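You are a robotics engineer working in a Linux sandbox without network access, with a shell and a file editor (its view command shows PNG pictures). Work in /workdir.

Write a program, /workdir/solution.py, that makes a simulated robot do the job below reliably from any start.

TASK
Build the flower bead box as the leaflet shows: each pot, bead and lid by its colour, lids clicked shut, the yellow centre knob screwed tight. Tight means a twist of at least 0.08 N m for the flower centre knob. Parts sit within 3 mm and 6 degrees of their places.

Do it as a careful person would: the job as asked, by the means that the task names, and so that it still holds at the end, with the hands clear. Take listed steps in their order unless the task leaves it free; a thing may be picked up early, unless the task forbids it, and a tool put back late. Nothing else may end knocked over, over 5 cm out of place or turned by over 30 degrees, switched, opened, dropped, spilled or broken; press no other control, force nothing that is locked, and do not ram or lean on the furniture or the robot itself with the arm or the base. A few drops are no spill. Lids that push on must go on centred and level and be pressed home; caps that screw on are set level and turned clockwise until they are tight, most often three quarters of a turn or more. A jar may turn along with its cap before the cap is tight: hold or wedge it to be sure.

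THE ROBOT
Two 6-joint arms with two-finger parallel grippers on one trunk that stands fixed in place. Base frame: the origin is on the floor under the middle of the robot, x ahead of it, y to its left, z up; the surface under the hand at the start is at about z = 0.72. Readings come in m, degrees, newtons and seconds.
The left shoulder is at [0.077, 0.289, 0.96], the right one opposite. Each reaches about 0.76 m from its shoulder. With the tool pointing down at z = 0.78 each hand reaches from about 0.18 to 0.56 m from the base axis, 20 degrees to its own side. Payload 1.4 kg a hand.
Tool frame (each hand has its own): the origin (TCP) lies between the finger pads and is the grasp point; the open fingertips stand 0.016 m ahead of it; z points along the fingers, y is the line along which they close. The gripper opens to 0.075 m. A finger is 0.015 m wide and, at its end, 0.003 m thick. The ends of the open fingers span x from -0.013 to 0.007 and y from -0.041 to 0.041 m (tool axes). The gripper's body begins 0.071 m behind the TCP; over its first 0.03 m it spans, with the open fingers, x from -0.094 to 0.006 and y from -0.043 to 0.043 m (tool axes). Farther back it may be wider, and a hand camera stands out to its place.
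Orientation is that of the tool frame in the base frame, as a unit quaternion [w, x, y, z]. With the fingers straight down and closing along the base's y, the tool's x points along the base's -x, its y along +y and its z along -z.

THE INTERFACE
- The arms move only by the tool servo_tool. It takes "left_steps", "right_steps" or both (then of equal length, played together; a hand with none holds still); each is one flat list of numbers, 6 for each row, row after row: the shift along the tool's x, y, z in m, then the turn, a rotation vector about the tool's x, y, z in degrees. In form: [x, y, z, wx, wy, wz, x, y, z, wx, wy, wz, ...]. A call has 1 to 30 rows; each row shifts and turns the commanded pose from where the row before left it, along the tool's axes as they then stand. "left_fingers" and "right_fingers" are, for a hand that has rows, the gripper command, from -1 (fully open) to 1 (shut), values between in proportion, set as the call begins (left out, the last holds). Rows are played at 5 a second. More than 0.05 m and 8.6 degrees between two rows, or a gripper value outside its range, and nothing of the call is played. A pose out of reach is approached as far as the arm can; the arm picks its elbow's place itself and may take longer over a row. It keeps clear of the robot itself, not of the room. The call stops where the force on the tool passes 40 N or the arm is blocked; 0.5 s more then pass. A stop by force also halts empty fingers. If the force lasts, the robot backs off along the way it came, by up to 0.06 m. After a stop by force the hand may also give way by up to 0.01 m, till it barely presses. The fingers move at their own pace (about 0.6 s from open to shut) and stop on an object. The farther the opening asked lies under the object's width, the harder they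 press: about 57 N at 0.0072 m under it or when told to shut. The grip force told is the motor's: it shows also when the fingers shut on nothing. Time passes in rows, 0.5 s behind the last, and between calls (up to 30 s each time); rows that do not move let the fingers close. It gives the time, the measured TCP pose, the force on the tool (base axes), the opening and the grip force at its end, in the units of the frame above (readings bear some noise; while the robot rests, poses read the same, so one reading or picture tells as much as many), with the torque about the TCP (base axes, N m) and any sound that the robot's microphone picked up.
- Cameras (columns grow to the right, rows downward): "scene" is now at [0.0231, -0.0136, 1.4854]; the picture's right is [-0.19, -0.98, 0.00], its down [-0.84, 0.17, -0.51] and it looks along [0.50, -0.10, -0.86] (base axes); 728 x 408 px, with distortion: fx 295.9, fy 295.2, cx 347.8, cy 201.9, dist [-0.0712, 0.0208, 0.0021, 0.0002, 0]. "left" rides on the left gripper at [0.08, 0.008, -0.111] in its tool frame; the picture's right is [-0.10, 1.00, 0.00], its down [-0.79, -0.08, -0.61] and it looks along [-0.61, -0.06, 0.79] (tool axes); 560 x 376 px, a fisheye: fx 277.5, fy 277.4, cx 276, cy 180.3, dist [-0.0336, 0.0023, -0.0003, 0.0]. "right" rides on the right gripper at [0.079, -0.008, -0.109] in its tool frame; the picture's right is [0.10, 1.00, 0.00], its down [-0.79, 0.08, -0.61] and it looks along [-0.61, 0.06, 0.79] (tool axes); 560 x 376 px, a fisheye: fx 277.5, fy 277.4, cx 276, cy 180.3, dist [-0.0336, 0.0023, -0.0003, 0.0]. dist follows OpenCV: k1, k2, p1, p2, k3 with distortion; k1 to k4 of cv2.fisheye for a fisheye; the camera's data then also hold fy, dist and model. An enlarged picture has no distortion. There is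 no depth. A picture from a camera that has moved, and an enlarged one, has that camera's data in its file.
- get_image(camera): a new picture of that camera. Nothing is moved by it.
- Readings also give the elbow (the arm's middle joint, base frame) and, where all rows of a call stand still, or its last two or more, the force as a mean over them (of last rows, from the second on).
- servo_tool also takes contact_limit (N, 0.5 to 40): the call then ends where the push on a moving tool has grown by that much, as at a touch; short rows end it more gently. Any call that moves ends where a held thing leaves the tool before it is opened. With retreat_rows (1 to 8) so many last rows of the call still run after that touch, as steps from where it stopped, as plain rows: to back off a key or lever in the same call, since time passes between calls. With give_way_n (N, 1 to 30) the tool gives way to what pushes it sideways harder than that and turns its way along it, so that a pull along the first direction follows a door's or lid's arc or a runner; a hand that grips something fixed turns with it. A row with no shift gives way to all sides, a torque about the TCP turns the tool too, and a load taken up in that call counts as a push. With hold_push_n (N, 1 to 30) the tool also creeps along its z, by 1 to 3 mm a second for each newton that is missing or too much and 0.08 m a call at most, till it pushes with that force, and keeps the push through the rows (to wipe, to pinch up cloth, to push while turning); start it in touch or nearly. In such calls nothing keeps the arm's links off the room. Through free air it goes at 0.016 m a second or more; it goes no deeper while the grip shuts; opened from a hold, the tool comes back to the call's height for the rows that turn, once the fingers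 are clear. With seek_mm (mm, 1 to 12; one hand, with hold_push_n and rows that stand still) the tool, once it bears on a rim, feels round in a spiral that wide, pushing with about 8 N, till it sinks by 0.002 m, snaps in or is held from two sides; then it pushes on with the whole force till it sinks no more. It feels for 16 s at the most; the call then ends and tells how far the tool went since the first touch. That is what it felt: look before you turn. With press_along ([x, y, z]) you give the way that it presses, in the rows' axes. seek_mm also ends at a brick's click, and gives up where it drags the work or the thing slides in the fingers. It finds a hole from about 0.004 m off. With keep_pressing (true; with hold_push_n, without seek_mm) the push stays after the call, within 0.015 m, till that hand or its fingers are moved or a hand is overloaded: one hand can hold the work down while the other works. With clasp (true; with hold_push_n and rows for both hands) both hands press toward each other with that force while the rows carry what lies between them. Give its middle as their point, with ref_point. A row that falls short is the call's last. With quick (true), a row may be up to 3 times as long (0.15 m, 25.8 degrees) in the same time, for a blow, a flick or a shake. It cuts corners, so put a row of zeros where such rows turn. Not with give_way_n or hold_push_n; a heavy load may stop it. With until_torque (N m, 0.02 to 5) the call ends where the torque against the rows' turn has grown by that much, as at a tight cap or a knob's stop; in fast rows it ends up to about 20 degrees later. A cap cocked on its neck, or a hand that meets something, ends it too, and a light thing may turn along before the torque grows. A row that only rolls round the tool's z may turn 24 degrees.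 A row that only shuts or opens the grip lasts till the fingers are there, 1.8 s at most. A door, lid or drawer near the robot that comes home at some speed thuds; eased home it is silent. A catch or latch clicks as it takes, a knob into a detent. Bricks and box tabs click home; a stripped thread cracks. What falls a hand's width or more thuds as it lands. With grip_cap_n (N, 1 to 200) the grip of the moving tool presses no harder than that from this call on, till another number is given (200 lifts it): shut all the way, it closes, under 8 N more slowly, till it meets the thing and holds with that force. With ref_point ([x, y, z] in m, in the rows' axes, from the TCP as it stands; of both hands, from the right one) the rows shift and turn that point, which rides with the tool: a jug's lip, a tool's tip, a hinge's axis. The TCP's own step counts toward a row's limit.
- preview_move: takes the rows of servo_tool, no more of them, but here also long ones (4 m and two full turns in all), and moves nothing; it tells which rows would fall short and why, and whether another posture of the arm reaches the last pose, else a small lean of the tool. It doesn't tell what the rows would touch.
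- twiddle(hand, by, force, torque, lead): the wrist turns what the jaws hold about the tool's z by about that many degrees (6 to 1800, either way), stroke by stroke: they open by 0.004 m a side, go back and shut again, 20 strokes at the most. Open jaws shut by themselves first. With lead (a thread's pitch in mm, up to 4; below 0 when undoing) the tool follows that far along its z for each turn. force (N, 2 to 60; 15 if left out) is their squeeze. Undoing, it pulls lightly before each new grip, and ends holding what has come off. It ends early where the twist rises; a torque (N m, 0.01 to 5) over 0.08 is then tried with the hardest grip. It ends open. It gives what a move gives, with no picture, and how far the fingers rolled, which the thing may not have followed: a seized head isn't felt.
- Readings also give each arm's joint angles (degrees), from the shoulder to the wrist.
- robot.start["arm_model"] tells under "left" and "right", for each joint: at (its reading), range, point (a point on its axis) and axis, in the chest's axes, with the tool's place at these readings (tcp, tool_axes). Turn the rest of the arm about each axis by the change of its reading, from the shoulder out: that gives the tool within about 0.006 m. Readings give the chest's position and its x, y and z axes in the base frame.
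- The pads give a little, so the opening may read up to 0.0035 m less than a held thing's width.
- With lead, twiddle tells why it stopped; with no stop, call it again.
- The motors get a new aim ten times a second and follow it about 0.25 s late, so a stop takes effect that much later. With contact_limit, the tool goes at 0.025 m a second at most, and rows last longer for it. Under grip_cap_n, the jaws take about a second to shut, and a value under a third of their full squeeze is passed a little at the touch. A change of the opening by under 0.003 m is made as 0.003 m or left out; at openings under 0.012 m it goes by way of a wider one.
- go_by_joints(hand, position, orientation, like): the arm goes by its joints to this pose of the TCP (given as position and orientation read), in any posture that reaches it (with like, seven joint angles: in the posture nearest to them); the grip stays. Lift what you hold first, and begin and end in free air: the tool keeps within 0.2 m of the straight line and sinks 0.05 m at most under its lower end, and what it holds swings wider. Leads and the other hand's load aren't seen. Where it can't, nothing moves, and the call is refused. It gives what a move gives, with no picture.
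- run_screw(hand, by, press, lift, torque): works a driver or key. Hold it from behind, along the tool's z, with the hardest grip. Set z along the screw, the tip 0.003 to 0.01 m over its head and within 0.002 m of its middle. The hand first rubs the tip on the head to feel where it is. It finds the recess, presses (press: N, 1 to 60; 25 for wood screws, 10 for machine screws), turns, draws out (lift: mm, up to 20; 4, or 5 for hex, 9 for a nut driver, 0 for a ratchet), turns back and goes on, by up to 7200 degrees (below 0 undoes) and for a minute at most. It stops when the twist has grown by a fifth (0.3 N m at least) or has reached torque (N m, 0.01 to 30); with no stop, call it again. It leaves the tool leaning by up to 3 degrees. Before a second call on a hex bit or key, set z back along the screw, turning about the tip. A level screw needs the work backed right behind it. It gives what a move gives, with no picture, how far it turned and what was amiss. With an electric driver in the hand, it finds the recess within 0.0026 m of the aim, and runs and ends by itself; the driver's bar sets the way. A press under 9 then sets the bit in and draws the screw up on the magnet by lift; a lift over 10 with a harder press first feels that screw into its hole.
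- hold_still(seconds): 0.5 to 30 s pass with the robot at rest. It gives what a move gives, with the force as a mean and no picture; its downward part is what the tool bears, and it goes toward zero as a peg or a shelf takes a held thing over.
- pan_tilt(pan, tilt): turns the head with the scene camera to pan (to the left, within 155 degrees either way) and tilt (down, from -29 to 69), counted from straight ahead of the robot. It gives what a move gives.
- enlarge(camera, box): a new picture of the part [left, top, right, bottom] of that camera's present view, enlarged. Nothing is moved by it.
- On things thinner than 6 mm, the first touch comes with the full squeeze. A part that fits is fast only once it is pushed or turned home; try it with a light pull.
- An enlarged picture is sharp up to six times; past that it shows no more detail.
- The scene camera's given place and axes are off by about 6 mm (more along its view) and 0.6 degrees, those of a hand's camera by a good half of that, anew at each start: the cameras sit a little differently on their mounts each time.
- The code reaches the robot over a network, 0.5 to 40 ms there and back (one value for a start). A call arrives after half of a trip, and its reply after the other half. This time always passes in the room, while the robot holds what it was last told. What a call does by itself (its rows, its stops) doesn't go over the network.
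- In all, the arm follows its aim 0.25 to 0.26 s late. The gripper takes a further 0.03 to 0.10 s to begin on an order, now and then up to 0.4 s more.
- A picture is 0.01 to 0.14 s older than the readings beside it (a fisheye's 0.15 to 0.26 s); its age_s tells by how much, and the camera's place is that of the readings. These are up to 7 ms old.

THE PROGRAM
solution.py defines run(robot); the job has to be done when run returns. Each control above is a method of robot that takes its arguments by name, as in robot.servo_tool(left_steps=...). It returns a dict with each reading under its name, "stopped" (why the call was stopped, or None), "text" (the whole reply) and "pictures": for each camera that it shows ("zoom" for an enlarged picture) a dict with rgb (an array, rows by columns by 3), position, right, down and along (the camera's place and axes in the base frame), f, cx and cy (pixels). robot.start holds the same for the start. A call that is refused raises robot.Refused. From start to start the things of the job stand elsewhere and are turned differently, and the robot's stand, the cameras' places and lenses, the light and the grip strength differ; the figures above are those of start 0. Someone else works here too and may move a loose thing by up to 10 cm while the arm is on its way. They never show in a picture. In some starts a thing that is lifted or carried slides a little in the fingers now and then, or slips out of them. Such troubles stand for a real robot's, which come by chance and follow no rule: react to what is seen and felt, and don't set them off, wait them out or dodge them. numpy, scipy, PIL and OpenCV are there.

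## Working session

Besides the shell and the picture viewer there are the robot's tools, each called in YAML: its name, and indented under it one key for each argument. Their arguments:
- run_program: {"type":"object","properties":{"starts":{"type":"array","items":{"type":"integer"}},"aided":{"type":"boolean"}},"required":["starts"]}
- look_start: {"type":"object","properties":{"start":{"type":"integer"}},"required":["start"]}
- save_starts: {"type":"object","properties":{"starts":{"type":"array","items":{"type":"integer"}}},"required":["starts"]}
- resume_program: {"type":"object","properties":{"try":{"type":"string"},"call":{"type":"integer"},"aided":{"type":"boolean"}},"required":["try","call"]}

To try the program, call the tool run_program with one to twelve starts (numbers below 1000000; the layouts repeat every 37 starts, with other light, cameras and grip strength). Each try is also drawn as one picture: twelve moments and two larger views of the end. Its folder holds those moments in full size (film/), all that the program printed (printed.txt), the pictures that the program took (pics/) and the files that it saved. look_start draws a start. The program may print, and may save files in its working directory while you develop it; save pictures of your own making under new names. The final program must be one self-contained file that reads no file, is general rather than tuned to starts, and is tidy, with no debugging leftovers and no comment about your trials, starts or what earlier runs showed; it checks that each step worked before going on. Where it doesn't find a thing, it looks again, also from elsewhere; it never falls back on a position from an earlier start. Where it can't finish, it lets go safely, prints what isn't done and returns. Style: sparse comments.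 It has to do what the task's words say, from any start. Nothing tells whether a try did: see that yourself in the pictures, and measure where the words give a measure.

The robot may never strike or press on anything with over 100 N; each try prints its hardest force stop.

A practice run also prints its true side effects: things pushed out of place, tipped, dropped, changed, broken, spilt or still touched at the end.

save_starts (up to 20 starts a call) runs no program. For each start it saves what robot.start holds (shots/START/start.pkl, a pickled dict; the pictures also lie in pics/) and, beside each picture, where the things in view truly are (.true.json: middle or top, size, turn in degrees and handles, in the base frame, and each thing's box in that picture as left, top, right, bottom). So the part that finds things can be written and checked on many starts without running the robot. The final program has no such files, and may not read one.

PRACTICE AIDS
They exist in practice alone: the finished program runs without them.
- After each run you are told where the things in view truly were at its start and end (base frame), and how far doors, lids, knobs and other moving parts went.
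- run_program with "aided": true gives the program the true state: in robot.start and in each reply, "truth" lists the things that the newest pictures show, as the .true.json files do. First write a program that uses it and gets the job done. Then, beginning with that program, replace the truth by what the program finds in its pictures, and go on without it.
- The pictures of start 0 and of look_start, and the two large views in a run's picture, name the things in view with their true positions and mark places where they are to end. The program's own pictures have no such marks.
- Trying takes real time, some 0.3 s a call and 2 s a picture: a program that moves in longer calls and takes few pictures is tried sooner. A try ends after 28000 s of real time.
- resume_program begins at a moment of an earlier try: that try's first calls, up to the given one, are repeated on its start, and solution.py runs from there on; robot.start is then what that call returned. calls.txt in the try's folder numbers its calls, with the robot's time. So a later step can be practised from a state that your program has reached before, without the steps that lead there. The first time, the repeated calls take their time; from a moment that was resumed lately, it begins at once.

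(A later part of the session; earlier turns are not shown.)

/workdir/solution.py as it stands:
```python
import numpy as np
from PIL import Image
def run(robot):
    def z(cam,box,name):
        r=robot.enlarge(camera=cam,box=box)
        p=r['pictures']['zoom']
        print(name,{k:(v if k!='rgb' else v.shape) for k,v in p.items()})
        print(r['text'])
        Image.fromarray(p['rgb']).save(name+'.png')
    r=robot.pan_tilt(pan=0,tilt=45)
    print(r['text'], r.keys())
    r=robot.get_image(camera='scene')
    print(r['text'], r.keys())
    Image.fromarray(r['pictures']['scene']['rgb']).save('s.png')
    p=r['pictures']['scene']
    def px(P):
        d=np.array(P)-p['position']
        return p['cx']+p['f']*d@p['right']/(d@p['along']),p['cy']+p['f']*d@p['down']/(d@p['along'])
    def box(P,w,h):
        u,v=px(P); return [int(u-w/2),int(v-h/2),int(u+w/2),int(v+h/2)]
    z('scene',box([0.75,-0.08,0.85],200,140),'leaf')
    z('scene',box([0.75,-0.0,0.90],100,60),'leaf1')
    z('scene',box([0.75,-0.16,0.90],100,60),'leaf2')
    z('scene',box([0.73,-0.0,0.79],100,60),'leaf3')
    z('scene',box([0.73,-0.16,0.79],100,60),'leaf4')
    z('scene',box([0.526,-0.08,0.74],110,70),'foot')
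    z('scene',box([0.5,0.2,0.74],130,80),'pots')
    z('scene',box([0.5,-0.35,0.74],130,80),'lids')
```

```bash
cd /workdir; ls -R runs/003_start3; head -c 2500 runs/003_start3/printed.txt; cat runs/003_start3/calls.txt; cd runs/003_start3; python3 -c "
from PIL import Image
import glob,os
d='.' if os.path.exists('leaf.png') else 'files'
W=Image.new('RGB',(728*2,409*4))
for i,n in enumerate(['leaf1','leaf2','leaf3','leaf4','leaf','foot','pots','lids']):
    W.paste(Image.open(glob.glob('**/'+n+'.png',recursive=True)[0]),((i%2)*728,(i//2)*409))
W.save('/workdir/m.png')
"
```

```text
runs/003_start3:
calls.txt
film
film.png
foot.png
leaf.png
leaf1.png
leaf2.png
leaf3.png
leaf4.png
lids.png
pics
pots.png
printed.txt
s.png
solution.py

runs/003_start3/film:
00_0s.png
01_0s.png
02_0s.png
03_1s.png
04_1s.png
05_1s.png
06_1s.png
07_1s.png
08_1s.png
09_3s.png
10_3s.png
11_3s.png

runs/003_start3/pics:
000_left.json
000_left.png
000_right.json
000_right.png
000_scene.json
000_scene.png
002_scene.json
002_scene.png
003_zoom.json
003_zoom.png
004_zoom.json
004_zoom.png
005_zoom.json
005_zoom.png
006_zoom.json
006_zoom.png
007_zoom.json
007_zoom.png
008_zoom.json
008_zoom.png
009_zoom.json
009_zoom.png
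010_zoom.json
010_zoom.png
time_s: 1.2
left_position: [0.2727, 0.4453, 0.9852]
left_orientation: [-0.006, -0.007, 1.0, -0.001]
left_wrist_force: [-0.4, 0.0, -0.9]
left_moment: [-0.04, -0.02, 0.02]
left_finger_gap: 0.0749
left_grip_force: 0.0
left_joint angles: [-29.4, 5.6, 0.0, 97.7, 77.3, 90.3, -28.7]
left_elbow: [0.1, 0.3221, 1.2231]
right_position: [0.3924, -0.2571, 0.942]
right_orientation: [0.001, -0.004, 1.0, -0.006]
right_wrist_force: [-0.6, -0.3, -0.6]
right_moment: [-0.01, 0.0, 0.01]
right_finger_gap: 0.0749
right_grip_force: 0.1
right_joint angles: [6.9, 24.0, 0.0, 84.1, 71.9, 90.7, 6.3]
right_elbow: [0.186, -0.2851, 1.2009]
chest position: [0.0001, -0.0001, 0.96]
chest axes: [[1.0, 0.0, 0.0], [0.0, 1.0, 0.0], [0.0, 0.0, 1.0]]
head pan, tilt: [0.1, 45.0] dict_keys(['stopped', 'text', 'time_s', 'left_position', 'left_orientation', 'left_wrist_force', 'left_moment', 'left_finger_gap', 'left_grip_force', 'left_joint angles', 'left_elbow', 'right_position', 'right_orientation', 'right_wrist_force', 'right_moment', 'right_finger_gap', 'right_grip_force', 'right_joint angles', 'right_elbow', 'chest position', 'chest axes', 'head pan, tilt', 'truth', 'pictures'])
taken dict_keys(['stopped', 'text', 'taken', 'truth', 'pictures'])
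leaf {'position': array([3.9500e-02, 1.0000e-04, 1.5049e+00]), 'right': array([ 0.0017, -1.    ,  0.    ]), 'down': array([-0.7067, -0.0012, -0.7076]), 'along': array([ 0.7076,  0.0012, -0.7067]), 'f': 1059.3, 'cx': 275.3, 'cy': 248.5, 'age_s': 0.091, 'rgb': (409, 728, 3)}
2.88 times; it has an f, cx and cy of its own
leaf1 {'position': array([3.9500e-02, 1.0000e-04, 1.5049e+00]), 'right': array([ 0.0017, -1.    ,  0.    ]), 'down': array([-0.7066, -0.0012, -0.7076]), 'along': array([ 0.7076,  0.0012, -0.7066]), 'f': 2492.4, 'cx': 362.7, 'cy': 408.0, 'age_s': 0.081, 'rgb': (409, 728, 3)}
6.77 times; it has an f, cx and cy of its own
leaf2 {'position': array([3.9500e-02, 1.0000e-04, 1.5049e+00]), 'right': array([ 0.0017, -1.    ,  0.    ]), 'down': array([-0.7066, -0.0012, -0.7076]), 'along': array([ 0.7076,  0.0012, -0.7066]), 'f': 2477.8, 'cx': -64.9, 'cy': 408.0, 'age_s': 0.083, 'rgb': (409, 728, 3)}
6.73 times; it has an f, cx and cy of its own
leaf3 {'position': array([3.9500e-02, 1.0000e-04, 1.5049e+00]), 'right': array([ 0.0017, -1.    ,  0.    ]), 'down': array([-0.7066, -0.0012, -0.7076]), 'along': array([ 0.7076,  0.0012, -0.7066]), 'f': 2499.8, 'cx': 362.4, 'cy': 162.7, 'age_s': 0.086, 'rgb': (409, 728, 3)}
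6.79 times; it has an f, cx and cy of 1 1.2 s pan_tilt
2 1.2 s get_image
3 1.4 s enlarge
4 1.6 s enlarge
5 1.8 s enlarge
6 1.9 s enlarge
7 2.1 s enlarge
8 2.3 s enlarge
9 2.5 s enlarge
10 2.8 s enlarge
```

View /workdir/m.png

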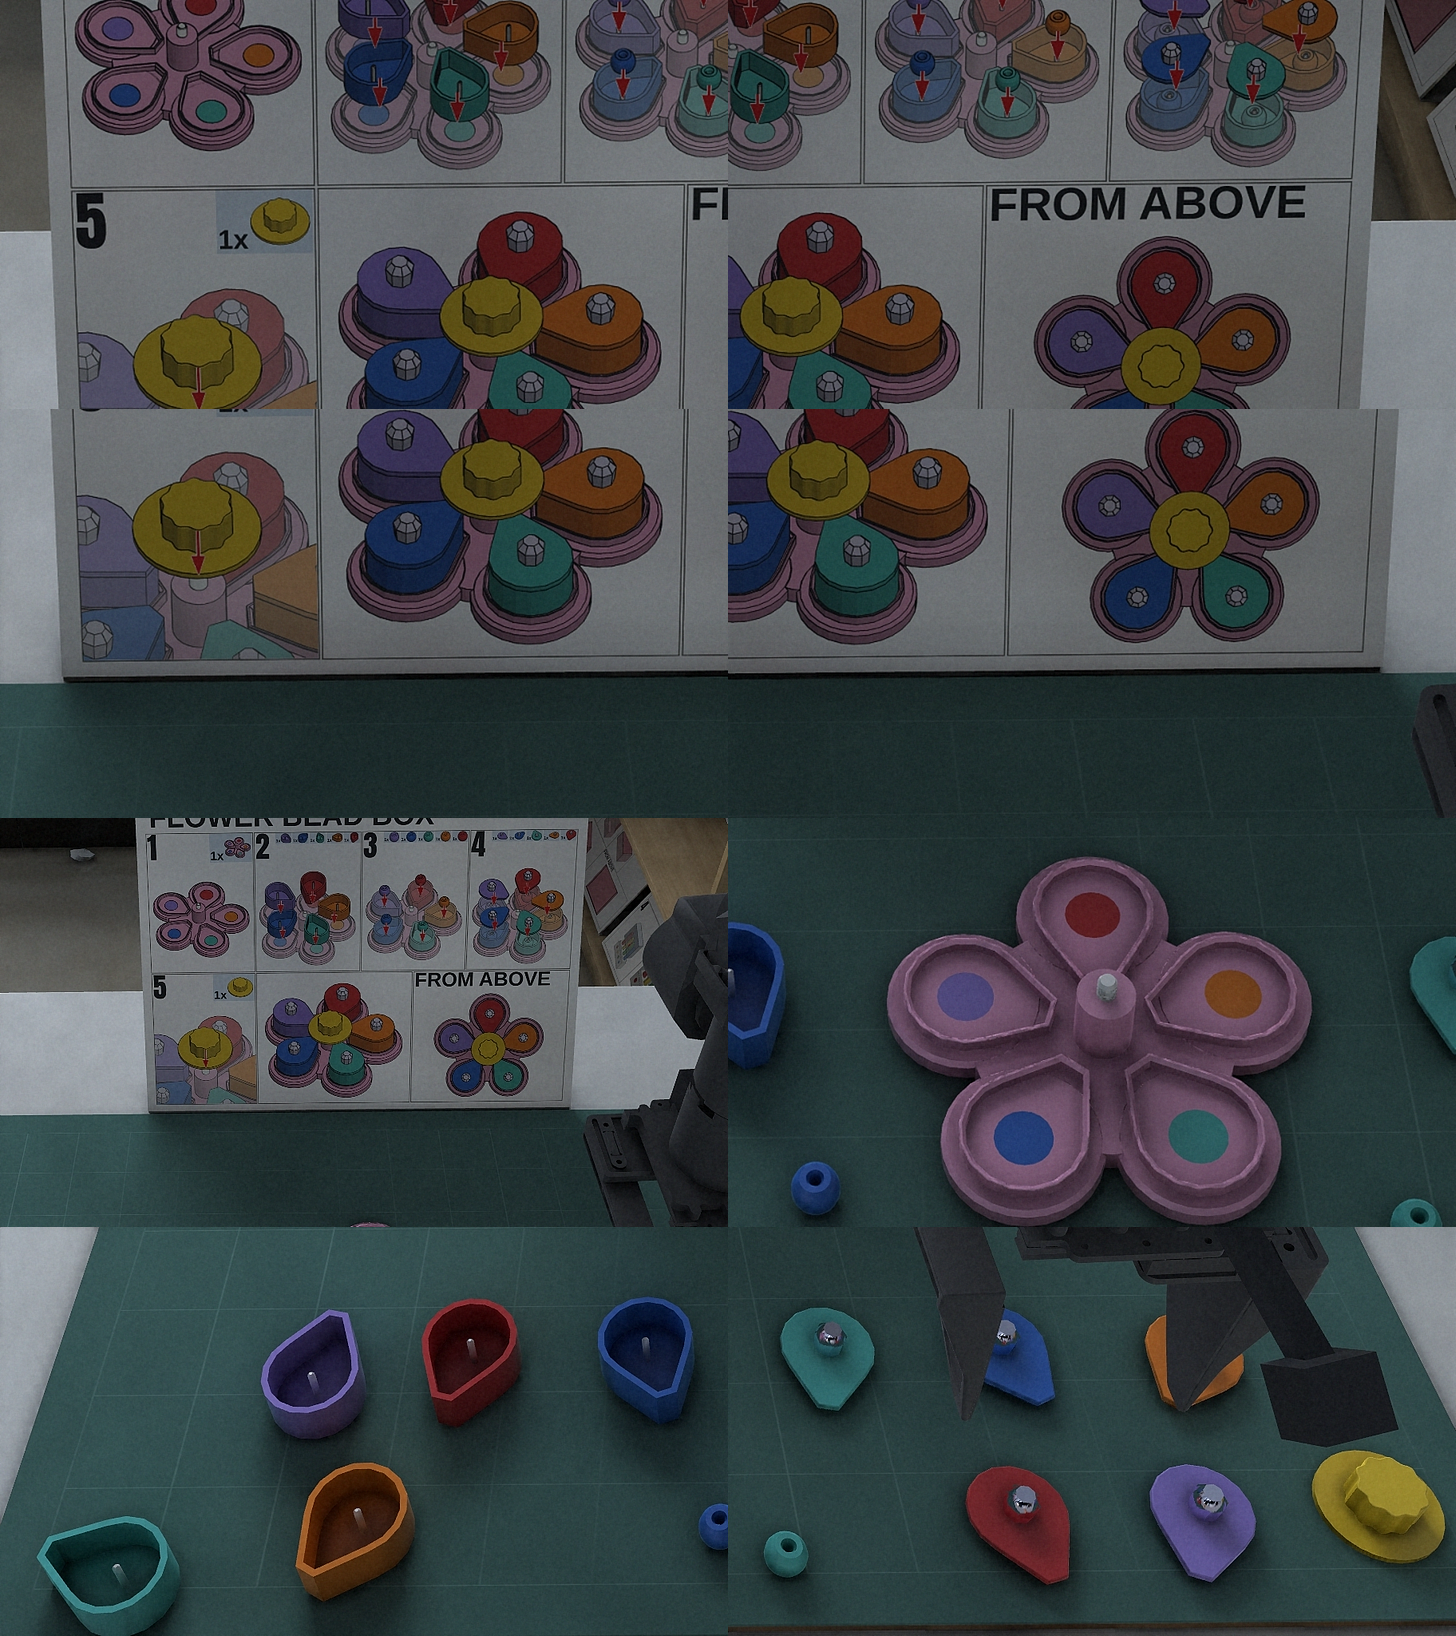

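```bash
cd /workdir; cat > summ2.py <<'E'
import json,sys,glob,pickle
for s in range(20):
    T={}
    for c in ['scene','left','right']:
        d=json.load(open(f'shots/{s}/pics/000_{c}.true.json'))
        for t in d['things']:
            T[(t['name'],tuple(t['centre']))]=t
    st=pickle.load(open(f'shots/{s}/start.pkl','rb'))
    print('start',s,'L',st['left_position'],'R',st['right_position'],st['head pan, tilt'])
    for n in sorted(set(k[0] for k in T)):
        print('   ',n[-4:],' '.join('(%d,%d%s|%d%s)'%(t['centre'][0]*1000,t['centre'][1]*1000,',%d'%(t['centre'][2]*1000) if 'bead' in n else '',t['yaw'],' TILT%d'%t['tilt'] if t['tilt'] else '') for k,t in sorted(T.items()) if k[0]==n))
E
python3 summ2.py
```

```text
start 0 L [0.3162, 0.1001, 0.9621] R [0.3534, -0.1734, 0.9418] [-11.1, 59.3]
    foot (526,-80|-90)
     lid (449,-388|-110) (449,-307|-75) (535,-412|-125) (539,-234|-100) (540,-323|-65)
     pot (430,290|36) (450,203|-120) (535,246|-50) (539,73|-70) (539,162|-105)
    bead (353,-205,728|-62) (370,-250,728|59) (377,61,728|74) (394,107,729|-93 TILT90) (475,65,734|-155)
start 1 L [0.3078, 0.1235, 0.9775] R [0.3077, -0.1321, 0.9778] [4.7, 63.1]
    foot (476,-30|-90)
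     lid (377,-358|-91) (399,-257|-75) (475,-349|104) (489,-184|-100) (490,-273|-65)
     pot (400,253|-120) (411,386|-122) (485,296|-50) (489,123|-70) (489,212|-105)
    bead (233,157,728|60) (296,132,728|-16) (299,-174,728|2) (395,-195,734|-90) (411,165,734|-31)
start 2 L [0.3006, 0.2557, 0.9608] R [0.2897, -0.4142, 0.9929] [6.5, 58.8]
    foot (526,70|-90)
     lid (435,-122|-68) (449,-238|-110) (523,-81|-58) (535,-262|-125) (540,-173|-65)
     pot (440,448|11) (450,353|-120) (535,396|-50) (539,223|-70) (539,312|-105)
    bead (358,-111,728|-20) (424,218,734|5) (435,-45,734|-90) (435,185,734|-90) (478,269,734|99)
start 3 L [0.2727, 0.4453, 0.9853] R [0.3923, -0.2569, 0.942] [-2.1, 60.8]
    foot (526,-80|-90)
     lid (449,-388|-110) (449,-307|-75) (535,-412|-125) (539,-234|-100) (540,-323|-65)
     pot (430,308|166) (450,203|-120) (533,233|77) (539,73|-70) (539,162|-105)
    bead (286,45,728|-175) (371,-310,728|-26) (374,189,728|-75) (435,-195,734|-90) (453,37,734|39)
start 4 L [0.3368, 0.5068, 0.9434] R [0.2864, -0.1705, 0.9853] [1.2, 55.2]
    foot (526,-80|-90)
     lid (449,-388|-110) (449,-307|-75) (535,-412|-125) (539,-234|-100) (541,-309|-17)
     pot (450,203|-120) (500,342|54) (534,253|-7) (539,73|-70) (539,162|-105)
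    bead (390,131,728|-159) (409,-167,734|93) (411,-10,734|-160) (445,135,734|-90) (475,-218,734|-97)
start 5 L [0.3476, 0.2429, 0.9961] R [0.3228, -0.0735, 0.9424] [10.3, 68.8]
    foot (476,20|-90)
     lid (399,-207|-75) (402,-296|-179) (485,-312|-125) (489,-134|-100) (490,-223|-65)
     pot (383,297|-37) (395,441|-122) (485,346|-50) (489,173|-70) (489,262|-105)
    bead (274,189,728|96) (308,-122,728|-86) (341,228,728|-11) (360,130,734|-9) (368,-135,734|-2)
start 6 L [0.3374, 0.5105, 0.9433] R [0.2561, -0.4723, 0.9752] [-1.6, 56.9]
    foot (576,-80|-90)
     lid (499,-388|-110) (499,-307|-75) (588,-215|-11) (589,-403|83) (590,-323|-65)
     pot (500,203|-120) (566,342|36) (585,246|-50) (589,73|-70) (589,162|-105)
    bead (442,-186,729|95 TILT90) (464,134,734|15) (469,90,734|-173) (485,35,734|-90) (535,-252,734|-7)
start 7 L [0.3111, 0.1157, 0.975] R [0.2559, -0.47, 1.0089] [-8.4, 60.8]
    foot (526,-80|-90)
     lid (449,-388|-110) (449,-307|-75) (535,-412|-125) (539,-234|-100) (540,-323|-65)
     pot (441,338|119) (450,203|-120) (504,83|-157) (539,162|-105) (549,314|117)
    bead (300,56,728|28) (333,148,728|41) (389,-175,729|-89 TILT90) (393,-225,728|91) (435,35,734|-90)
start 8 L [0.3096, 0.1182, 0.9426] R [0.3061, -0.1303, 0.9834] [-7.3, 60.4]
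    foot (526,-80|-90)
     lid (449,-388|-110) (449,-307|-75) (535,-412|-125) (539,-234|-100) (540,-323|-65)
     pot (445,203|-7) (492,333|3) (510,69|-95) (535,246|-50) (539,162|-105)
    bead (300,113,728|143) (393,192,728|-81) (416,-23,734|-91) (423,-239,734|132) (435,-195,734|-90)
start 9 L [0.2625, 0.0647, 0.9703] R [0.2841, -0.1793, 1.0166] [-22.3, 63.7]
    foot (476,-130|-90)
     lid (399,-438|-110) (399,-357|-75) (489,-284|-100) (490,-373|-65) (494,-477|-73)
     pot (400,153|-120) (408,273|11) (457,15|46) (485,196|-50) (489,112|-105)
    bead (181,-22,728|90) (321,44,728|120 TILT180) (333,-286,728|-79) (360,-220,734|-132) (385,-15,734|-90)
start 10 L [0.286, 0.4284, 0.9976] R [0.3884, -0.2862, 0.9417] [-23.6, 65.8]
    foot (526,-130|-90)
     lid (449,-438|-110) (453,-310|-11) (535,-462|-125) (539,-284|-100) (540,-373|-65)
     pot (450,153|-120) (471,288|111) (532,187|90) (539,23|-70) (539,112|-105)
    bead (349,51,728|37) (352,-253,728|-69) (407,-79,734|161) (430,42,734|164) (435,-245,734|-90)
start 11 L [0.3616, 0.4668, 0.9439] R [0.2923, -0.1648, 1.0109] [-15.7, 62.2]
    foot (476,-130|-90)
     lid (399,-438|-110) (399,-357|-75) (485,-462|-125) (489,-284|-100) (490,-373|-65)
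     pot (391,157|153) (399,239|-80) (482,105|162) (483,7|-111) (485,196|-50)
    bead (320,-319,728|-175) (359,43,734|-103) (385,-245,734|-90) (385,-15,734|-90) (422,76,734|-162)
start 12 L [0.305, 0.1393, 1.0044] R [0.3666, -0.1454, 0.9419] [11.0, 65.2]
    foot (526,-80|-90)
     lid (449,-388|-110) (449,-307|-75) (535,-412|-125) (539,-234|-100) (540,-323|-65)
     pot (431,343|-13) (432,222|33) (539,73|-70) (539,162|-105) (549,293|-41)
    bead (316,42,728|-65) (392,-233,728|30) (409,-16,734|61) (482,-213,734|13) (482,140,734|97)
start 13 L [0.3669, 0.1512, 0.943] R [0.2524, -0.4739, 0.9635] [-24.5, 53.7]
    foot (576,-80|-90)
     lid (499,-388|-110) (499,-307|-75) (574,-219|5) (585,-402|-94) (590,-323|-65)
     pot (499,289|-80) (500,203|-120) (585,246|-50) (589,73|-70) (589,162|-105)
    bead (313,92,728|9) (352,95,728|-142) (403,72,728|-80) (479,-242,734|20) (485,-195,734|-90)
start 14 L [0.376, 0.2014, 0.9417] R [0.3347, -0.5119, 0.9434] [-9.7, 56.2]
    foot (526,-30|-90)
     lid (449,-338|-110) (449,-257|-75) (535,-362|-125) (539,-184|-100) (540,-273|-65)
     pot (440,253|-117) (494,389|12) (533,100|-96) (535,296|-50) (546,219|97)
    bead (319,154,728|111) (340,101,728|66) (372,-118,728|-168 TILT180) (435,85,734|-90) (477,-190,734|-79)
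start 15 L [0.2919, 0.1619, 0.9841] R [0.3194, -0.0863, 0.9423] [-4.9, 52.8]
    foot (526,20|-90)
     lid (449,-288|-110) (449,-207|-75) (535,-312|-125) (539,-134|-100) (540,-223|-65)
     pot (440,288|-169) (511,436|136) (528,261|42) (528,348|112) (539,173|-70)
    bead (344,227,728|-69) (360,-66,729|107 TILT90) (364,287,728|-30) (394,118,729|148 TILT59) (433,-106,734|167)
start 16 L [0.3211, 0.2761, 0.9859] R [0.3744, -0.4441, 0.9441] [13.5, 64.3]
    foot (357,77|84)
     lid (399,-238|-110) (399,-157|-75) (485,-262|-125) (489,-84|-100) (490,-173|-65)
     pot (400,353|-120) (400,480|59) (489,223|-70) (489,312|-105) (490,385|75)
    bead (295,-153,728|82) (302,-70,728|70) (313,283,728|15) (360,202,734|-75) (363,261,734|-102)
start 17 L [0.3597, 0.1584, 0.9423] R [0.3607, -0.1596, 0.9414] [-1.3, 66.3]
    foot (476,-80|-90)
     lid (399,-388|-110) (399,-307|-75) (483,-224|151) (485,-412|-125) (490,-323|-65)
     pot (386,224|157) (390,327|60) (476,307|7) (489,73|-70) (489,162|-105)
    bead (297,-274,728|109) (361,2,734|77) (397,-229,734|-56) (406,153,734|104) (418,74,734|-34)
start 18 L [0.2932, 0.1651, 1.0063] R [0.3117, -0.1187, 0.9679] [13.1, 68.8]
    foot (476,20|-90)
     lid (395,-156|178) (399,-288|-110) (485,-312|-125) (489,-134|-100) (490,-223|-65)
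     pot (387,311|-17) (399,389|-80) (460,172|-117) (485,346|-50) (489,262|-105)
    bead (189,145,728|48) (295,140,728|12) (297,-163,728|-167) (356,55,734|97) (385,-95,734|-90)
start 19 L [0.2719, 0.0347, 0.9428] R [0.3208, -0.2328, 0.9407] [-9.5, 62.2]
    foot (476,-130|-90)
     lid (399,-438|-110) (399,-357|-75) (452,-284|76) (485,-462|-125) (490,-373|-65)
     pot (400,153|-120) (406,273|-94) (485,196|-50) (489,23|-70) (489,112|-105)
    bead (263,-1,728|-80) (302,14,728|-171) (356,-73,734|50) (359,-246,734|-149) (395,-295,734|-90)
```

```bash
mkdir -p /workdir/dev; cd /workdir; cat > dev/base0.py <<'E'
import numpy as np, pickle, time, cv2
from PIL import Image
from scipy.spatial.transform import Rotation as Rot
np.set_printoptions(precision=4,suppress=True,linewidth=200)
R0=np.diag([-1.,1,-1])
def Rz(a): return Rot.from_euler('z',a,degrees=True).as_matrix()
def Ry(a): return Rot.from_euler('y',a,degrees=True).as_matrix()
def Rx(a): return Rot.from_euler('x',a,degrees=True).as_matrix()
def q2R(q): return Rot.from_quat([q[1],q[2],q[3],q[0]]).as_matrix()
def rv(R): return Rot.from_matrix(R).as_rotvec(degrees=True)
class Arm:
    def __init__(s,robot,h):
        s.robot=robot; s.h=h; s.up(robot.start); s.cp=s.p.copy(); s.cR=s.R.copy()
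    def up(s,r):
        s.r=r; h=s.h
        s.p=np.array(r[h+'_position']); s.R=q2R(r[h+'_orientation']); s.F=np.array(r[h+'_wrist_force']); s.gap=r[h+'_finger_gap']; s.q=np.array(r[h+'_joint angles'])
    def rows(s,p,R,step=0.03,ang=8,n=None,p0=None,Ra=None):
        p0=s.cp if p0 is None else p0; Ra=s.cR if Ra is None else Ra
        w=rv(Ra.T@R)
        if n is None: n=int(max(1,np.ceil(np.linalg.norm(p-p0)/step),np.ceil(np.linalg.norm(w)/ang)))
        out=[]; Rk=Ra; dR=Rot.from_rotvec(w/n,degrees=True).as_matrix()
        for k in range(n):
            out+=list(Rk.T@(p-p0)/n)+list(w/n); Rk=Rk@dR
        return [float(x) for x in out]
    def go(s,p,R=None,fingers=None,step=0.03,n=None,still=0,**kw):
        R=s.cR if R is None else R; p=np.array(p,float)
        rows=s.rows(p,R,step,n=n)+[0.]*6*still
        a={s.h+'_steps':rows}
        if fingers is not None: a[s.h+'_fingers']=fingers
        r=s.robot.servo_tool(**a,**kw); s.up(r); s.cp=p; s.cR=R
        return r
    def log(s,t=''):
        print(t,s.h,'t',s.r['time_s'],'cmd',s.cp,'err mm',np.round((s.p-s.cp)*1000,1),'rot',np.round(rv(s.R@s.cR.T),2),'F',s.F,'gap',s.gap,'q',s.q,s.r['stopped'])
E
cat dev/base0.py > solution.py; cat >> solution.py <<'E'
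def run(robot):
    L=Arm(robot,'left'); R=Arm(robot,'right')
    L.log('start')
    t0=time.time()
    r=L.go([0.45,0.203,0.85],R0); L.log('a'); print(r['text'],r.keys(),r['pictures'].keys(),time.time()-t0)
    L.go(L.cp,n=2); L.log('still')
    L.go(L.cp,n=2); L.log('still')
    for d in [(1,0,0),(1,0,0),(1,0,0),(1,0,0),(1,0,0),(-1,0,0),(-1,0,0),(-1,0,0),(-1,0,0),(-1,0,0),(0,1,0),(0,1,0),(0,1,0),(0,1,0),(0,1,0),(0,-1,0),(0,-1,0),(0,-1,0),(0,-1,0),(0,-1,0),(0,0,1),(0,0,1),(0,0,1),(0,0,1),(0,0,-1),(0,0,-1),(0,0,-1),(0,0,-1)]:
        L.go(L.cp+np.array(d)*0.002); L.log(str(d))
    print(time.time()-t0)
    out={}
    def pic(n,cam,box=None):
        t=time.time()
        r=robot.get_image(camera=cam) if box is None else robot.enlarge(camera=cam,box=box)
        p=r['pictures'][cam if box is None else 'zoom']; out[n]=p; Image.fromarray(p['rgb']).save(n+'.png')
        print(n,{k:(v if k!='rgb' else v.shape) for k,v in p.items()},time.time()-t)
    L.go([0.45,0.203,0.79],R0); L.log('low')
    pic('l0','left'); pic('l1','left',[180,80,380,215]); 
    L.go([0.45,0.203,0.79],R0,fingers=1,n=4); L.log('low')
    pic('l2','left'); pic('l3','left',[180,100,380,235]); 
    pickle.dump(out,open('out.pkl','wb'))
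E
```

```text
(no output)
```

run_program:
  starts: [3]

```text
start 3: the program ran to its end; ended at 28 s after 37 calls; force stops 0; side effects: none; picture: runs/004_start3/film.png
truly, at the start (base frame, m): flower box foot middle [0.526, -0.08, 0.751], turned -90.0 degrees; round bead middle [0.286, 0.045, 0.728], turned -175.0 degrees; petal pot middle [0.45, 0.203, 0.738], turned -120.0 degrees; petal pot middle [0.533, 0.233, 0.738], turned 77.0 degrees; round bead middle [0.371, -0.31, 0.728], turned -26.0 degrees; round bead middle [0.435, -0.195, 0.734], turned -90.0 degrees; petal pot middle [0.539, 0.162, 0.738], turned -105.0 degrees; petal pot middle [0.539, 0.073, 0.738], turned -70.0 degrees; round bead middle [0.453, 0.037, 0.734], turned 39.0 degrees; petal pot middle [0.43, 0.308, 0.738], turned 166.0 degrees; round bead middle [0.374, 0.189, 0.728], turned -75.0 degrees; petal lid middle [0.449, -0.307, 0.738], turned -75.0 degrees; petal lid middle [0.535, -0.412, 0.738], turned -125.0 degrees; petal lid middle [0.539, -0.234, 0.738], turned -100.0 degrees; petal lid middle [0.54, -0.323, 0.738], turned -65.0 degrees; petal lid middle [0.449, -0.388, 0.738], turned -110.0 degrees
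truly, at the end (base frame, m): flower box foot middle [0.526, -0.08, 0.751], turned -90.0 degrees; round bead middle [0.286, 0.045, 0.728], turned -175.0 degrees; petal pot middle [0.45, 0.203, 0.738], turned -120.0 degrees; petal pot middle [0.533, 0.233, 0.738], turned 77.0 degrees; round bead middle [0.371, -0.31, 0.728], turned -26.0 degrees; round bead middle [0.435, -0.195, 0.734], turned -90.0 degrees; petal pot middle [0.539, 0.162, 0.738], turned -105.0 degrees; petal pot middle [0.539, 0.073, 0.738], turned -70.0 degrees; round bead middle [0.453, 0.037, 0.734], turned 39.0 degrees; petal pot middle [0.43, 0.308, 0.738], turned 166.0 degrees; round bead middle [0.374, 0.189, 0.728], turned -75.0 degrees; petal lid middle [0.449, -0.307, 0.738], turned -75.0 degrees; petal lid middle [0.535, -0.412, 0.738], turned -125.0 degrees; petal lid middle [0.539, -0.234, 0.738], turned -100.0 degrees; petal lid middle [0.54, -0.323, 0.738], turned -65.0 degrees; petal lid middle [0.449, -0.388, 0.738], turned -110.0 degrees
2 43.8  0.  75.1 62.3 89.6 12. ] None
(0, 0, 1) left t 22.0 cmd [0.45  0.203 0.858] err mm [ -4.4   2.9 -12.4] rot [ 0.    1.49 -0.23] F [-2.9  2.1 -3.2] gap 0.0749 q [12.2 43.8  0.  75.1 62.6 89.6 12. ] None
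(0, 0, -1) left t 22.8 cmd [0.45  0.203 0.856] err mm [ -4.4   2.9 -10.3] rot [ 0.    1.49 -0.23] F [-0.5  0.9 -2.5] gap 0.0749 q [12.2 43.8  0.  75.1 62.6 89.6 12. ] None
(0, 0, -1) left t 23.5 cmd [0.45  0.203 0.854] err mm [-4.2  2.8 -8.4] rot [ 0.    1.49 -0.34] F [ 1.   0.4 -2. ] gap 0.0749 q [12.3 43.8  0.  75.1 62.5 89.6 12. ] None
(0, 0, -1) left t 24.2 cmd [0.45  0.203 0.852] err mm [-3.9  2.6 -6.6] rot [-0.11  1.38 -0.34] F [ 1.2  0.2 -1.3] gap 0.0749 q [12.3 43.8  0.  75.1 62.5 89.7 12. ] None
(0, 0, -1) left t 24.9 cmd [0.45  0.203 0.85 ] err mm [-3.5  2.4 -4.8] rot [-0.11  1.38 -0.34] F [ 0.9  0.7 -0.5] gap 0.0749 q [12.3 43.9  0.  75.1 62.4 89.7 12. ] None
23.458033800125122
low left t 25.8 cmd [0.45  0.203 0.79 ] err mm [ 0.5  1.4 11.5] rot [-0.46  0.   -0.34] F [0.4 0.8 1.6] gap 0.0749 q [12.3 46.8  0.  80.  53.  89.7 12. ] None
l0 {'position': array([0.3705, 0.2135, 0.9125]), 'right': array([ 0.1023,  0.9948, -0.0068]), 'down': array([ 0.7857, -0.0766,  0.614 ]), 'along': array([ 0.6101, -0.0682, -0.7894]), 'f': 277.5, 'cx': 276.0, 'cy': 180.3, 'fy': 277.4, 'dist': array([-0.0336,  0.0023, -0.0003,  0.    ]), 'model': 'fisheye', 'age_s': 0.235, 'rgb': (376, 560, 3)} 2.136809825897217
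l1 {'position': array([0.3718, 0.2132, 0.9111]), 'right': array([ 0.1025,  0.9947, -0.0082]), 'down': array([ 0.7797, -0.0752,  0.6215]), 'along': array([ 0.6176, -0.0701, -0.7833]), 'f': 701.0, 'cx': 267.3, 'cy': 374.5, 'age_s': 0.241, 'rgb': (560, 560, 3)} 1.33182692527771
low left t 28.1 cmd [0.45  0.203 0.79 ] err mm [4.1 0.6 9.4] rot [-0.57 -0.92 -0.34] F [-0.8  0.8  2.2] gap 0.0 q [12.3 46.9  0.  80.1 51.9 89.6 12. ] None
l2 {'position': array([0.3726, 0.2128, 0.9101]), 'right': array([ 0.1028,  0.9947, -0.0092]), 'down': array([ 0.777 , -0.0745,  0.625 ]), 'along': array([ 0.621 , -0.0713, -0.7806]), 'f': 277.5, 'cx': 276.0, 'cy': 180.3, 'fy': 277.4, 'dist': array([-0.0336,  0.0023, -0.0003,  0.    ]), 'model': 'fisheye', 'age_s': 0.24, 'rgb': (376, 560, 3)} 1.557154893875122
l3 {'position': array([0.3726, 0.2128, 0.9101]), 'right': array([ 0.1028,  0.9947, -0.0091]), 'down': array([ 0.777 , -0.0746,  0.625 ]), 'along': array([ 0.621 , -0.0713, -0.7806]), 'f': 714.8, 'cx': 267.4, 'cy': 317.3, 'age_s': 0.237, 'rgb': (560, 560, 3)} 1.261385440826416
```

```bash
cd /workdir; grep -v '^l[0-9]' runs/004_start3/printed.txt | cut -c1-200 | head -70; cd runs/004_start3; python3 -c "
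from PIL import Image
W=Image.new('RGB',(1120,376+560))
W.paste(Image.open('l0.png'),(0,0));W.paste(Image.open('l2.png'),(560,0));W.paste(Image.open('l1.png'),(0,376));W.paste(Image.open('l3.png'),(560,376))
W.save('/workdir/m.png')"
```

```text
start left t 0.0 cmd [0.2727 0.4453 0.9853] err mm [0. 0. 0.] rot [0. 0. 0.] F [ 0.   0.8 -0.3] gap 0.0749 q [-29.4   5.6   0.   97.7  77.3  90.3 -28.7] None
a left t 2.8 cmd [0.45  0.203 0.85 ] err mm [-0.7  1.5  2.8] rot [-0.57 -0.57 -0.92] F [-8.9  1.3 -1.4] gap 0.0749 q [12.4 42.   0.  76.1 61.2 89.6 11.5] None
time_s: 2.8
left_position: [0.4493, 0.2045, 0.8528]
left_orientation: [0.005, 0.008, 1.0, -0.005]
left_wrist_force: [-8.9, 1.3, -1.4]
left_moment: [-0.02, -0.04, -0.08]
left_finger_gap: 0.0749
left_grip_force: 0.0
left_joint angles: [12.4, 42.0, 0.0, 76.1, 61.2, 89.6, 11.5]
left_elbow: [0.2519, 0.2581, 1.1561]
right_position: [0.3924, -0.2572, 0.942]
right_orientation: [0.001, -0.004, 1.0, -0.006]
right_wrist_force: [0.3, 0.9, 0.3]
right_moment: [0.03, -0.03, 0.02]
right_finger_gap: 0.0749
right_grip_force: 0.1
right_joint angles: [6.9, 24.0, 0.0, 84.1, 71.9, 90.7, 6.3]
right_elbow: [0.186, -0.2851, 1.2009]
left joints allow a turn about the tool's z of: [130.0, -110.0]
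chest position: [0.0001, -0.0001, 0.96]
chest axes: [[1.0, 0.0, 0.0], [0.0, 1.0, 0.0], [0.0, 0.0, 1.0]]
head pan, tilt: [-2.1, 60.8] dict_keys(['stopped', 'text', 'time_s', 'left_position', 'left_orientation', 'left_wrist_force', 'left_moment', 'left_finger_gap', 'left_grip_force', 'left_joint angles', 
still left t 3.7 cmd [0.45  0.203 0.85 ] err mm [-0.5  0.8  3.3] rot [-0.46 -0.57 -0.46] F [-7.9  1.8 -0.6] gap 0.0749 q [12.4 42.   0.  75.9 61.4 89.6 12. ] None
still left t 4.6 cmd [0.45  0.203 0.85 ] err mm [-0.4  0.7  3.4] rot [-0.46 -0.57 -0.46] F [-8.2  1.6 -0.8] gap 0.0749 q [12.4 42.1  0.  75.9 61.4 89.6 12. ] None
(1, 0, 0) left t 5.3 cmd [0.452 0.203 0.85 ] err mm [-0.1  0.3  4.8] rot [-0.57 -1.03 -0.46] F [-10.5   2.9  -0.1] gap 0.0749 q [12.4 42.1  0.  75.5 61.4 89.6 12. ] None
(1, 0, 0) left t 6.0 cmd [0.454 0.203 0.85 ] err mm [ 0.2 -0.1  5.1] rot [-0.57 -1.15 -0.46] F [-9.8  2.2 -0.4] gap 0.0749 q [12.4 42.6  0.  74.5 61.7 89.6 12. ] None
(1, 0, 0) left t 6.8 cmd [0.456 0.203 0.85 ] err mm [-0.2 -0.5  4.2] rot [-0.57 -1.03 -0.34] F [-10.9   2.   -0.5] gap 0.0749 q [12.4 43.1  0.  73.8 62.  89.6 12. ] None
(1, 0, 0) left t 7.5 cmd [0.458 0.203 0.85 ] err mm [-0.1 -0.2  4.6] rot [-0.57 -1.15 -0.46] F [-11.4   1.9  -0.7] gap 0.0749 q [12.3 43.5  0.  73.1 62.3 89.6 11.9] None
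(1, 0, 0) left t 8.2 cmd [0.46  0.203 0.85 ] err mm [-0.1 -0.4  5.4] rot [-0.57 -1.15 -0.34] F [-11.5   2.6  -0.5] gap 0.0749 q [12.3 43.9  0.  72.2 62.7 89.6 11.9] None
(-1, 0, 0) left t 8.9 cmd [0.458 0.203 0.85 ] err mm [ 1.8 -0.6  5.6] rot [-0.57 -1.15 -0.34] F [-6.   0.1  1.3] gap 0.0749 q [12.3 43.9  0.  72.1 62.8 89.6 11.9] None
(-1, 0, 0) left t 9.7 cmd [0.456 0.203 0.85 ] err mm [ 4.1 -1.2  5.5] rot [-0.57 -1.15 -0.34] F [1.  0.  1.5] gap 0.0749 q [12.4 43.9  0.  72.1 62.8 89.6 12. ] None
(-1, 0, 0) left t 10.4 cmd [0.454 0.203 0.85 ] err mm [ 4.1 -1.2  4.2] rot [-0.46 -0.8  -0.46] F [ 3.1 -0.9  0.8] gap 0.0749 q [12.4 43.9  0.  72.4 62.8 89.6 12. ] None
(-1, 0, 0) left t 11.1 cmd [0.452 0.203 0.85 ] err mm [ 1.7 -0.2  1.2] rot [-0.46  0.11 -0.57] F [ 5.2 -0.9  0.6] gap 0.0749 q [12.4 43.9  0.  73.3 62.8 89.6 12. ] None
(-1, 0, 0) left t 11.8 cmd [0.45  0.203 0.85 ] err mm [ 0.5  0.  -1.2] rot [-0.23  0.69 -0.46] F [ 6.5 -1.7  0.8] gap 0.0749 q [12.5 44.   0.  73.9 62.7 89.6 12. ] None
(0, 1, 0) left t 12.6 cmd [0.45  0.205 0.85 ] err mm [ 0.3 -0.7 -2.2] rot [-0.23  0.69 -0.46] F [ 6.7 -2.3  0.7] gap 0.0749 q [12.3 44.   0.  74.2 62.6 89.6 12. ] None
(0, 1, 0) left t 13.3 cmd [0.45  0.207 0.85 ] err mm [-0.7 -1.9 -3.3] rot [-0.23  0.92 -0.34] F [ 7.1 -1.  -0.1] gap 0.0749 q [12.2 44.   0.  74.5 62.4 89.6 11.9] None
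(0, 1, 0) left t 14.0 cmd [0.45  0.209 0.85 ] err mm [-1.  -2.9 -4.1] rot [-0.23  1.03 -0.23] F [ 8.3 -2.8 -0.3] gap 0.0749 q [12.2 43.9  0.  74.7 62.3 89.6 11.9] None
(0, 1, 0) left t 14.7 cmd [0.45  0.211 0.85 ] err mm [-1.  -3.9 -4.5] rot [-0.11  1.03 -0.11] F [ 7.4 -2.3  0.1] gap 0.0749 q [12.  43.9  0.  74.8 62.2 89.6 11.9] None
(0, 1, 0) left t 15.4 cmd [0.45  0.213 0.85 ] err mm [-1.9 -4.3 -5.7] rot [-0.11  1.15  0.  ] F [ 7.8 -2.8 -0.9] gap 0.0749 q [11.8 43.9  0.  75.1 62.1 89.7 11.8] None
(0, -1, 0) left t 16.2 cmd [0.45  0.211 0.85 ] err mm [-1.8 -2.3 -5.7] rot [-0.11  1.15  0.11] F [ 8.2 -2.2  0.9] gap 0.0749 q [11.8 43.9  0.  75.1 62.1 89.7 11.9] None
(0, -1, 0) left t 16.9 cmd [0.45  0.209 0.85 ] err mm [-2.  -1.5 -5.6] rot [-0.11  1.15  0.  ] F [ 6.5 -1.1 -0.3] gap 0.0749 q [11.9 43.9  0.  75.1 62.1 89.6 11.9] None
(0, -1, 0) left t 17.6 cmd [0.45  0.207 0.85 ] err mm [-2.3 -0.2 -5.9] rot [-0.11  1.26 -0.11] F [ 2.3 -0.5 -0.9] gap 0.0749 q [12.1 43.9  0.  75.1 62.1 89.6 11.9] None
(0, -1, 0) left t 18.3 cmd [0.45  0.205 0.85 ] err mm [-2.6  1.2 -5.7] rot [-0.11  1.15 -0.23] F [ 2.3 -1.1  0.2] gap 0.0749 q [12.2 43.9  0.  75.1 62.1 89.6 12. ] None
(0, -1, 0) left t 19.1 cmd [0.45  0.203 0.85 ] err mm [-2.7  2.9 -5.7] rot [-0.11  1.15 -0.23] F [ 3.5  0.1 -0.9] gap 0.0749 q [12.2 43.9  0.  75.1 62.1 89.6 12. ] None
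(0, 0, 1) left t 19.9 cmd [0.45  0.203 0.852] err mm [-3.   2.8 -7.5] rot [-0.11  1.26 -0.23] F [ 2.7  0.3 -2.1] gap 0.0749 q [12.2 43.9  0.  75.1 62.2 89.6 12. ] None
(0, 0, 1) left t 20.6 cmd [0.45  0.203 0.854] err mm [-3.2  2.7 -9.2] rot [-0.11  1.26 -0.23] F [-1.   1.4 -2.5] gap 0.0749 q [12.2 43.9  0.  75.2 62.2 89.6 12. ] None
(0, 0, 1) left t 21.3 cmd [0.45  0.203 0.856] err mm [ -3.2   2.7 -10.9] rot [-0.11  1.26 -0.23] F [-1.8  1.2 -2.4] gap 0.0749 q [12.2 43.8  0.  75.1 62.3 89.6 12. ] None
(0, 0, 1) left t 22.0 cmd [0.45  0.203 0.858] err mm [ -4.4   2.9 -12.4] rot [ 0.    1.49 -0.23] F [-2.9  2.1 -3.2] gap 0.0749 q [12.2 43.8  0.  75.1 62.6 89.6 12. ] None
(0, 0, -1) left t 22.8 cmd [0.45  0.203 0.856] err mm [ -4.4   2.9 -10.3] rot [ 0.    1.49 -0.23] F [-0.5  0.9 -2.5] gap 0.0749 q [12.2 43.8  0.  75.1 62.6 89.6 12. ] None
(0, 0, -1) left t 23.5 cmd [0.45  0.203 0.854] err mm [-4.2  2.8 -8.4] rot [ 0.    1.49 -0.34] F [ 1.   0.4 -2. ] gap 0.0749 q [12.3 43.8  0.  75.1 62.5 89.6 12. ] None
(0, 0, -1) left t 24.2 cmd [0.45  0.203 0.852] err mm [-3.9  2.6 -6.6] rot [-0.11  1.38 -0.34] F [ 1.2  0.2 -1.3] gap 0.0749 q [12.3 43.8  0.  75.1 62.5 89.7 12. ] None
(0, 0, -1) left t 24.9 cmd [0.45  0.203 0.85 ] err mm [-3.5  2.4 -4.8] rot [-0.11  1.38 -0.34] F [ 0.9  0.7 -0.5] gap 0.0749 q [12.3 43.9  0.  75.1 62.4 89.7 12. ] None
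23.458033800125122
low left t 25.8 cmd [0.45  0.203 0.79 ] err mm [ 0.5  1.4 11.5] rot [-0.46  0.   -0.34] F [0.4 0.8 1.6] gap 0.0749 q [12.3 46.8  0.  80.  53.  89.7 12. ] None
low left t 28.1 cmd [0.45  0.203 0.79 ] err mm [4.1 0.6 9.4] rot [-0.57 -0.92 -0.34] F [-0.8  0.8  2.2] gap 0.0 q [12.3 46.9  0.  80.1 51.9 89.6 12. ] None
```

View /workdir/m.png

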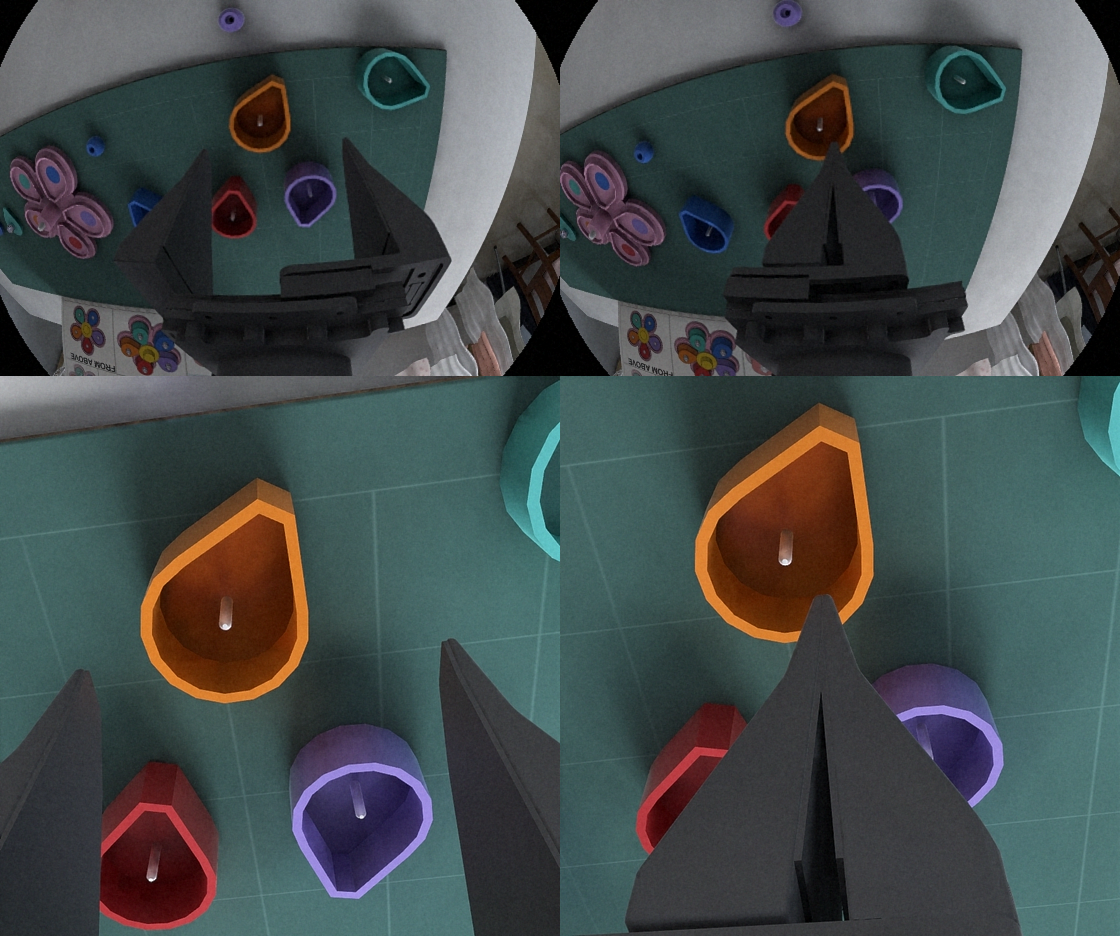

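```bash
cd /workdir; cat > dev/base1.py <<'E'
import numpy as np, pickle, time, cv2
from PIL import Image
from scipy.spatial.transform import Rotation as Rot
np.set_printoptions(precision=4,suppress=True,linewidth=200)
R0=np.diag([-1.,1,-1])
def rot(v): return cv2.Rodrigues(np.radians(np.asarray(v,float)))[0]
def Rz(a): return rot([0,0,a])
def Ry(a): return rot([0,a,0])
def Rx(a): return rot([a,0,0])
def q2R(q): return Rot.from_quat([q[1],q[2],q[3],q[0]]).as_matrix()
def rv(R): return Rot.from_matrix(R).as_rotvec(degrees=True)
JI=[0,1,3,4,5,6]
class Kin:
    def __init__(s,start,h):
        m=start['arm_model'][h]; c=np.array([0,0,start['chest position'][2]])
        s.at=np.array(m['at'])[JI]; s.rng=np.array(m['range'])[JI]
        s.pt=np.array(m['point'])[JI]+c; ax=np.array(m['axis'])[JI]; s.ax=ax/np.linalg.norm(ax,axis=1)[:,None]
        s.tcp=np.array(m['tcp'])+c; U,_,V=np.linalg.svd(np.array(m['tool_axes']).T); s.R=U@V
    def fk(s,q,jac=False):
        R=np.eye(3); t=np.zeros(3); P=[];A=[]
        for i in range(6):
            P.append(R@s.pt[i]+t); A.append(R@s.ax[i])
            Ri=rot(s.ax[i]*(q[i]-s.at[i])); t=t+R@(s.pt[i]-Ri@s.pt[i]); R=R@Ri
        p=R@s.tcp+t; Rt=R@s.R
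        if not jac: return p,Rt
        A=np.array(A); J=np.vstack([np.cross(A,p-np.array(P)).T,A.T])
        return p,Rt,J
    def ik(s,p,R,q):
        q=np.array(q,float)
        for it in range(60):
            pp,RR,J=s.fk(q,True); e=np.r_[p-pp,np.radians(rv(R@RR.T))]
            if np.abs(e).max()<1e-6: return q
            d=np.degrees(np.linalg.solve(J.T@J+1e-6*np.eye(6),J.T@e)); q+=d*min(1,15/np.abs(d).max())
        return None
class Arm:
    def __init__(s,robot,h):
        s.robot=robot; s.h=h; s.k=Kin(robot.start,h); s.up(robot.start); s.cp,s.cR=s.k.fk(s.k.at); s.qc=s.k.at.copy()
    def up(s,r):
        s.r=r; h=s.h
        s.p=np.array(r[h+'_position']); s.R=q2R(r[h+'_orientation']); s.F=np.array(r[h+'_wrist_force']); s.M=np.array(r[h+'_moment']); s.gap=r[h+'_finger_gap']; s.qr=np.array(r[h+'_joint angles'])[JI]
        p,R,J=s.k.fk(s.qr,True); e=np.r_[s.p-p,np.radians(rv(s.R@R.T))]; W=np.array([1/5e-5]*3+[1/6e-4]*3)
        A=np.vstack([J*W[:,None],np.eye(6)/5e-4]); s.q=s.qr+np.degrees(np.linalg.lstsq(A,np.r_[e*W,np.zeros(6)],rcond=None)[0]); s.fkerr=e
        s.tau=J.T@np.r_[s.F,s.M]
    def play(s,poses,fingers=None,**kw):
        rows=[]
        for p,R in poses:
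            rows+=list(s.cR.T@(p-s.cp))+list(rv(s.cR.T@R)); s.cp,s.cR=np.array(p),R
        a={s.h+'_steps':[float(x) for x in rows]}
        if fingers is not None: a[s.h+'_fingers']=fingers
        r=s.robot.servo_tool(**a,**kw); s.up(r); s.qc=s.k.ik(s.cp,s.cR,s.q)
        return r
    def go(s,p,R=None,fingers=None,step=0.03,n=None,still=0,**kw):
        R=s.cR if R is None else R; p=np.array(p,float); w=rv(s.cR.T@R)
        if n is None: n=int(max(1,np.ceil(np.linalg.norm(p-s.cp)/step),np.ceil(np.linalg.norm(w)/8)))
        return s.play([(s.cp+(p-s.cp)*k/n,s.cR@rot(w*k/n)) for k in list(range(1,n+1))+[n]*still],fingers,**kw)
    def goq(s,q,n=1,still=0,fingers=None):
        return s.play([s.k.fk(s.qc+(q-s.qc)*k/n) for k in list(range(1,n+1))+[n]*still],fingers)
    def log(s,t=''):
        print(t,s.h,'t',s.r['time_s'],'err mm',np.round((s.p-s.cp)*1000,1),'qc-q',np.round(s.qc-s.q,2) if s.qc is not None else None,'q',np.round(s.q,2),'tau',np.round(s.tau,2),'gap',s.gap,s.r['stopped'] or '')
E
cat dev/base1.py > solution.py; cat >> solution.py <<'E'
def run(robot):
    L=Arm(robot,'left'); R=Arm(robot,'right')
    L.log('start'); print(L.fkerr)
    L.go([0.33,0.05,0.80],R0,still=2); L.log('a'); print(L.fkerr, L.r['text'])
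    q0=L.qc.copy()
    for j in range(6):
        for a in [1,2,3,3,2.5,2,1.5,1,0.5,0,-1,-2,-2,0]:
            q=q0.copy(); q[j]+=a
            L.goq(q,1,1); L.log(f'j{j} {a}')
    print(L.fkerr)
E
```

```text
(no output)
```

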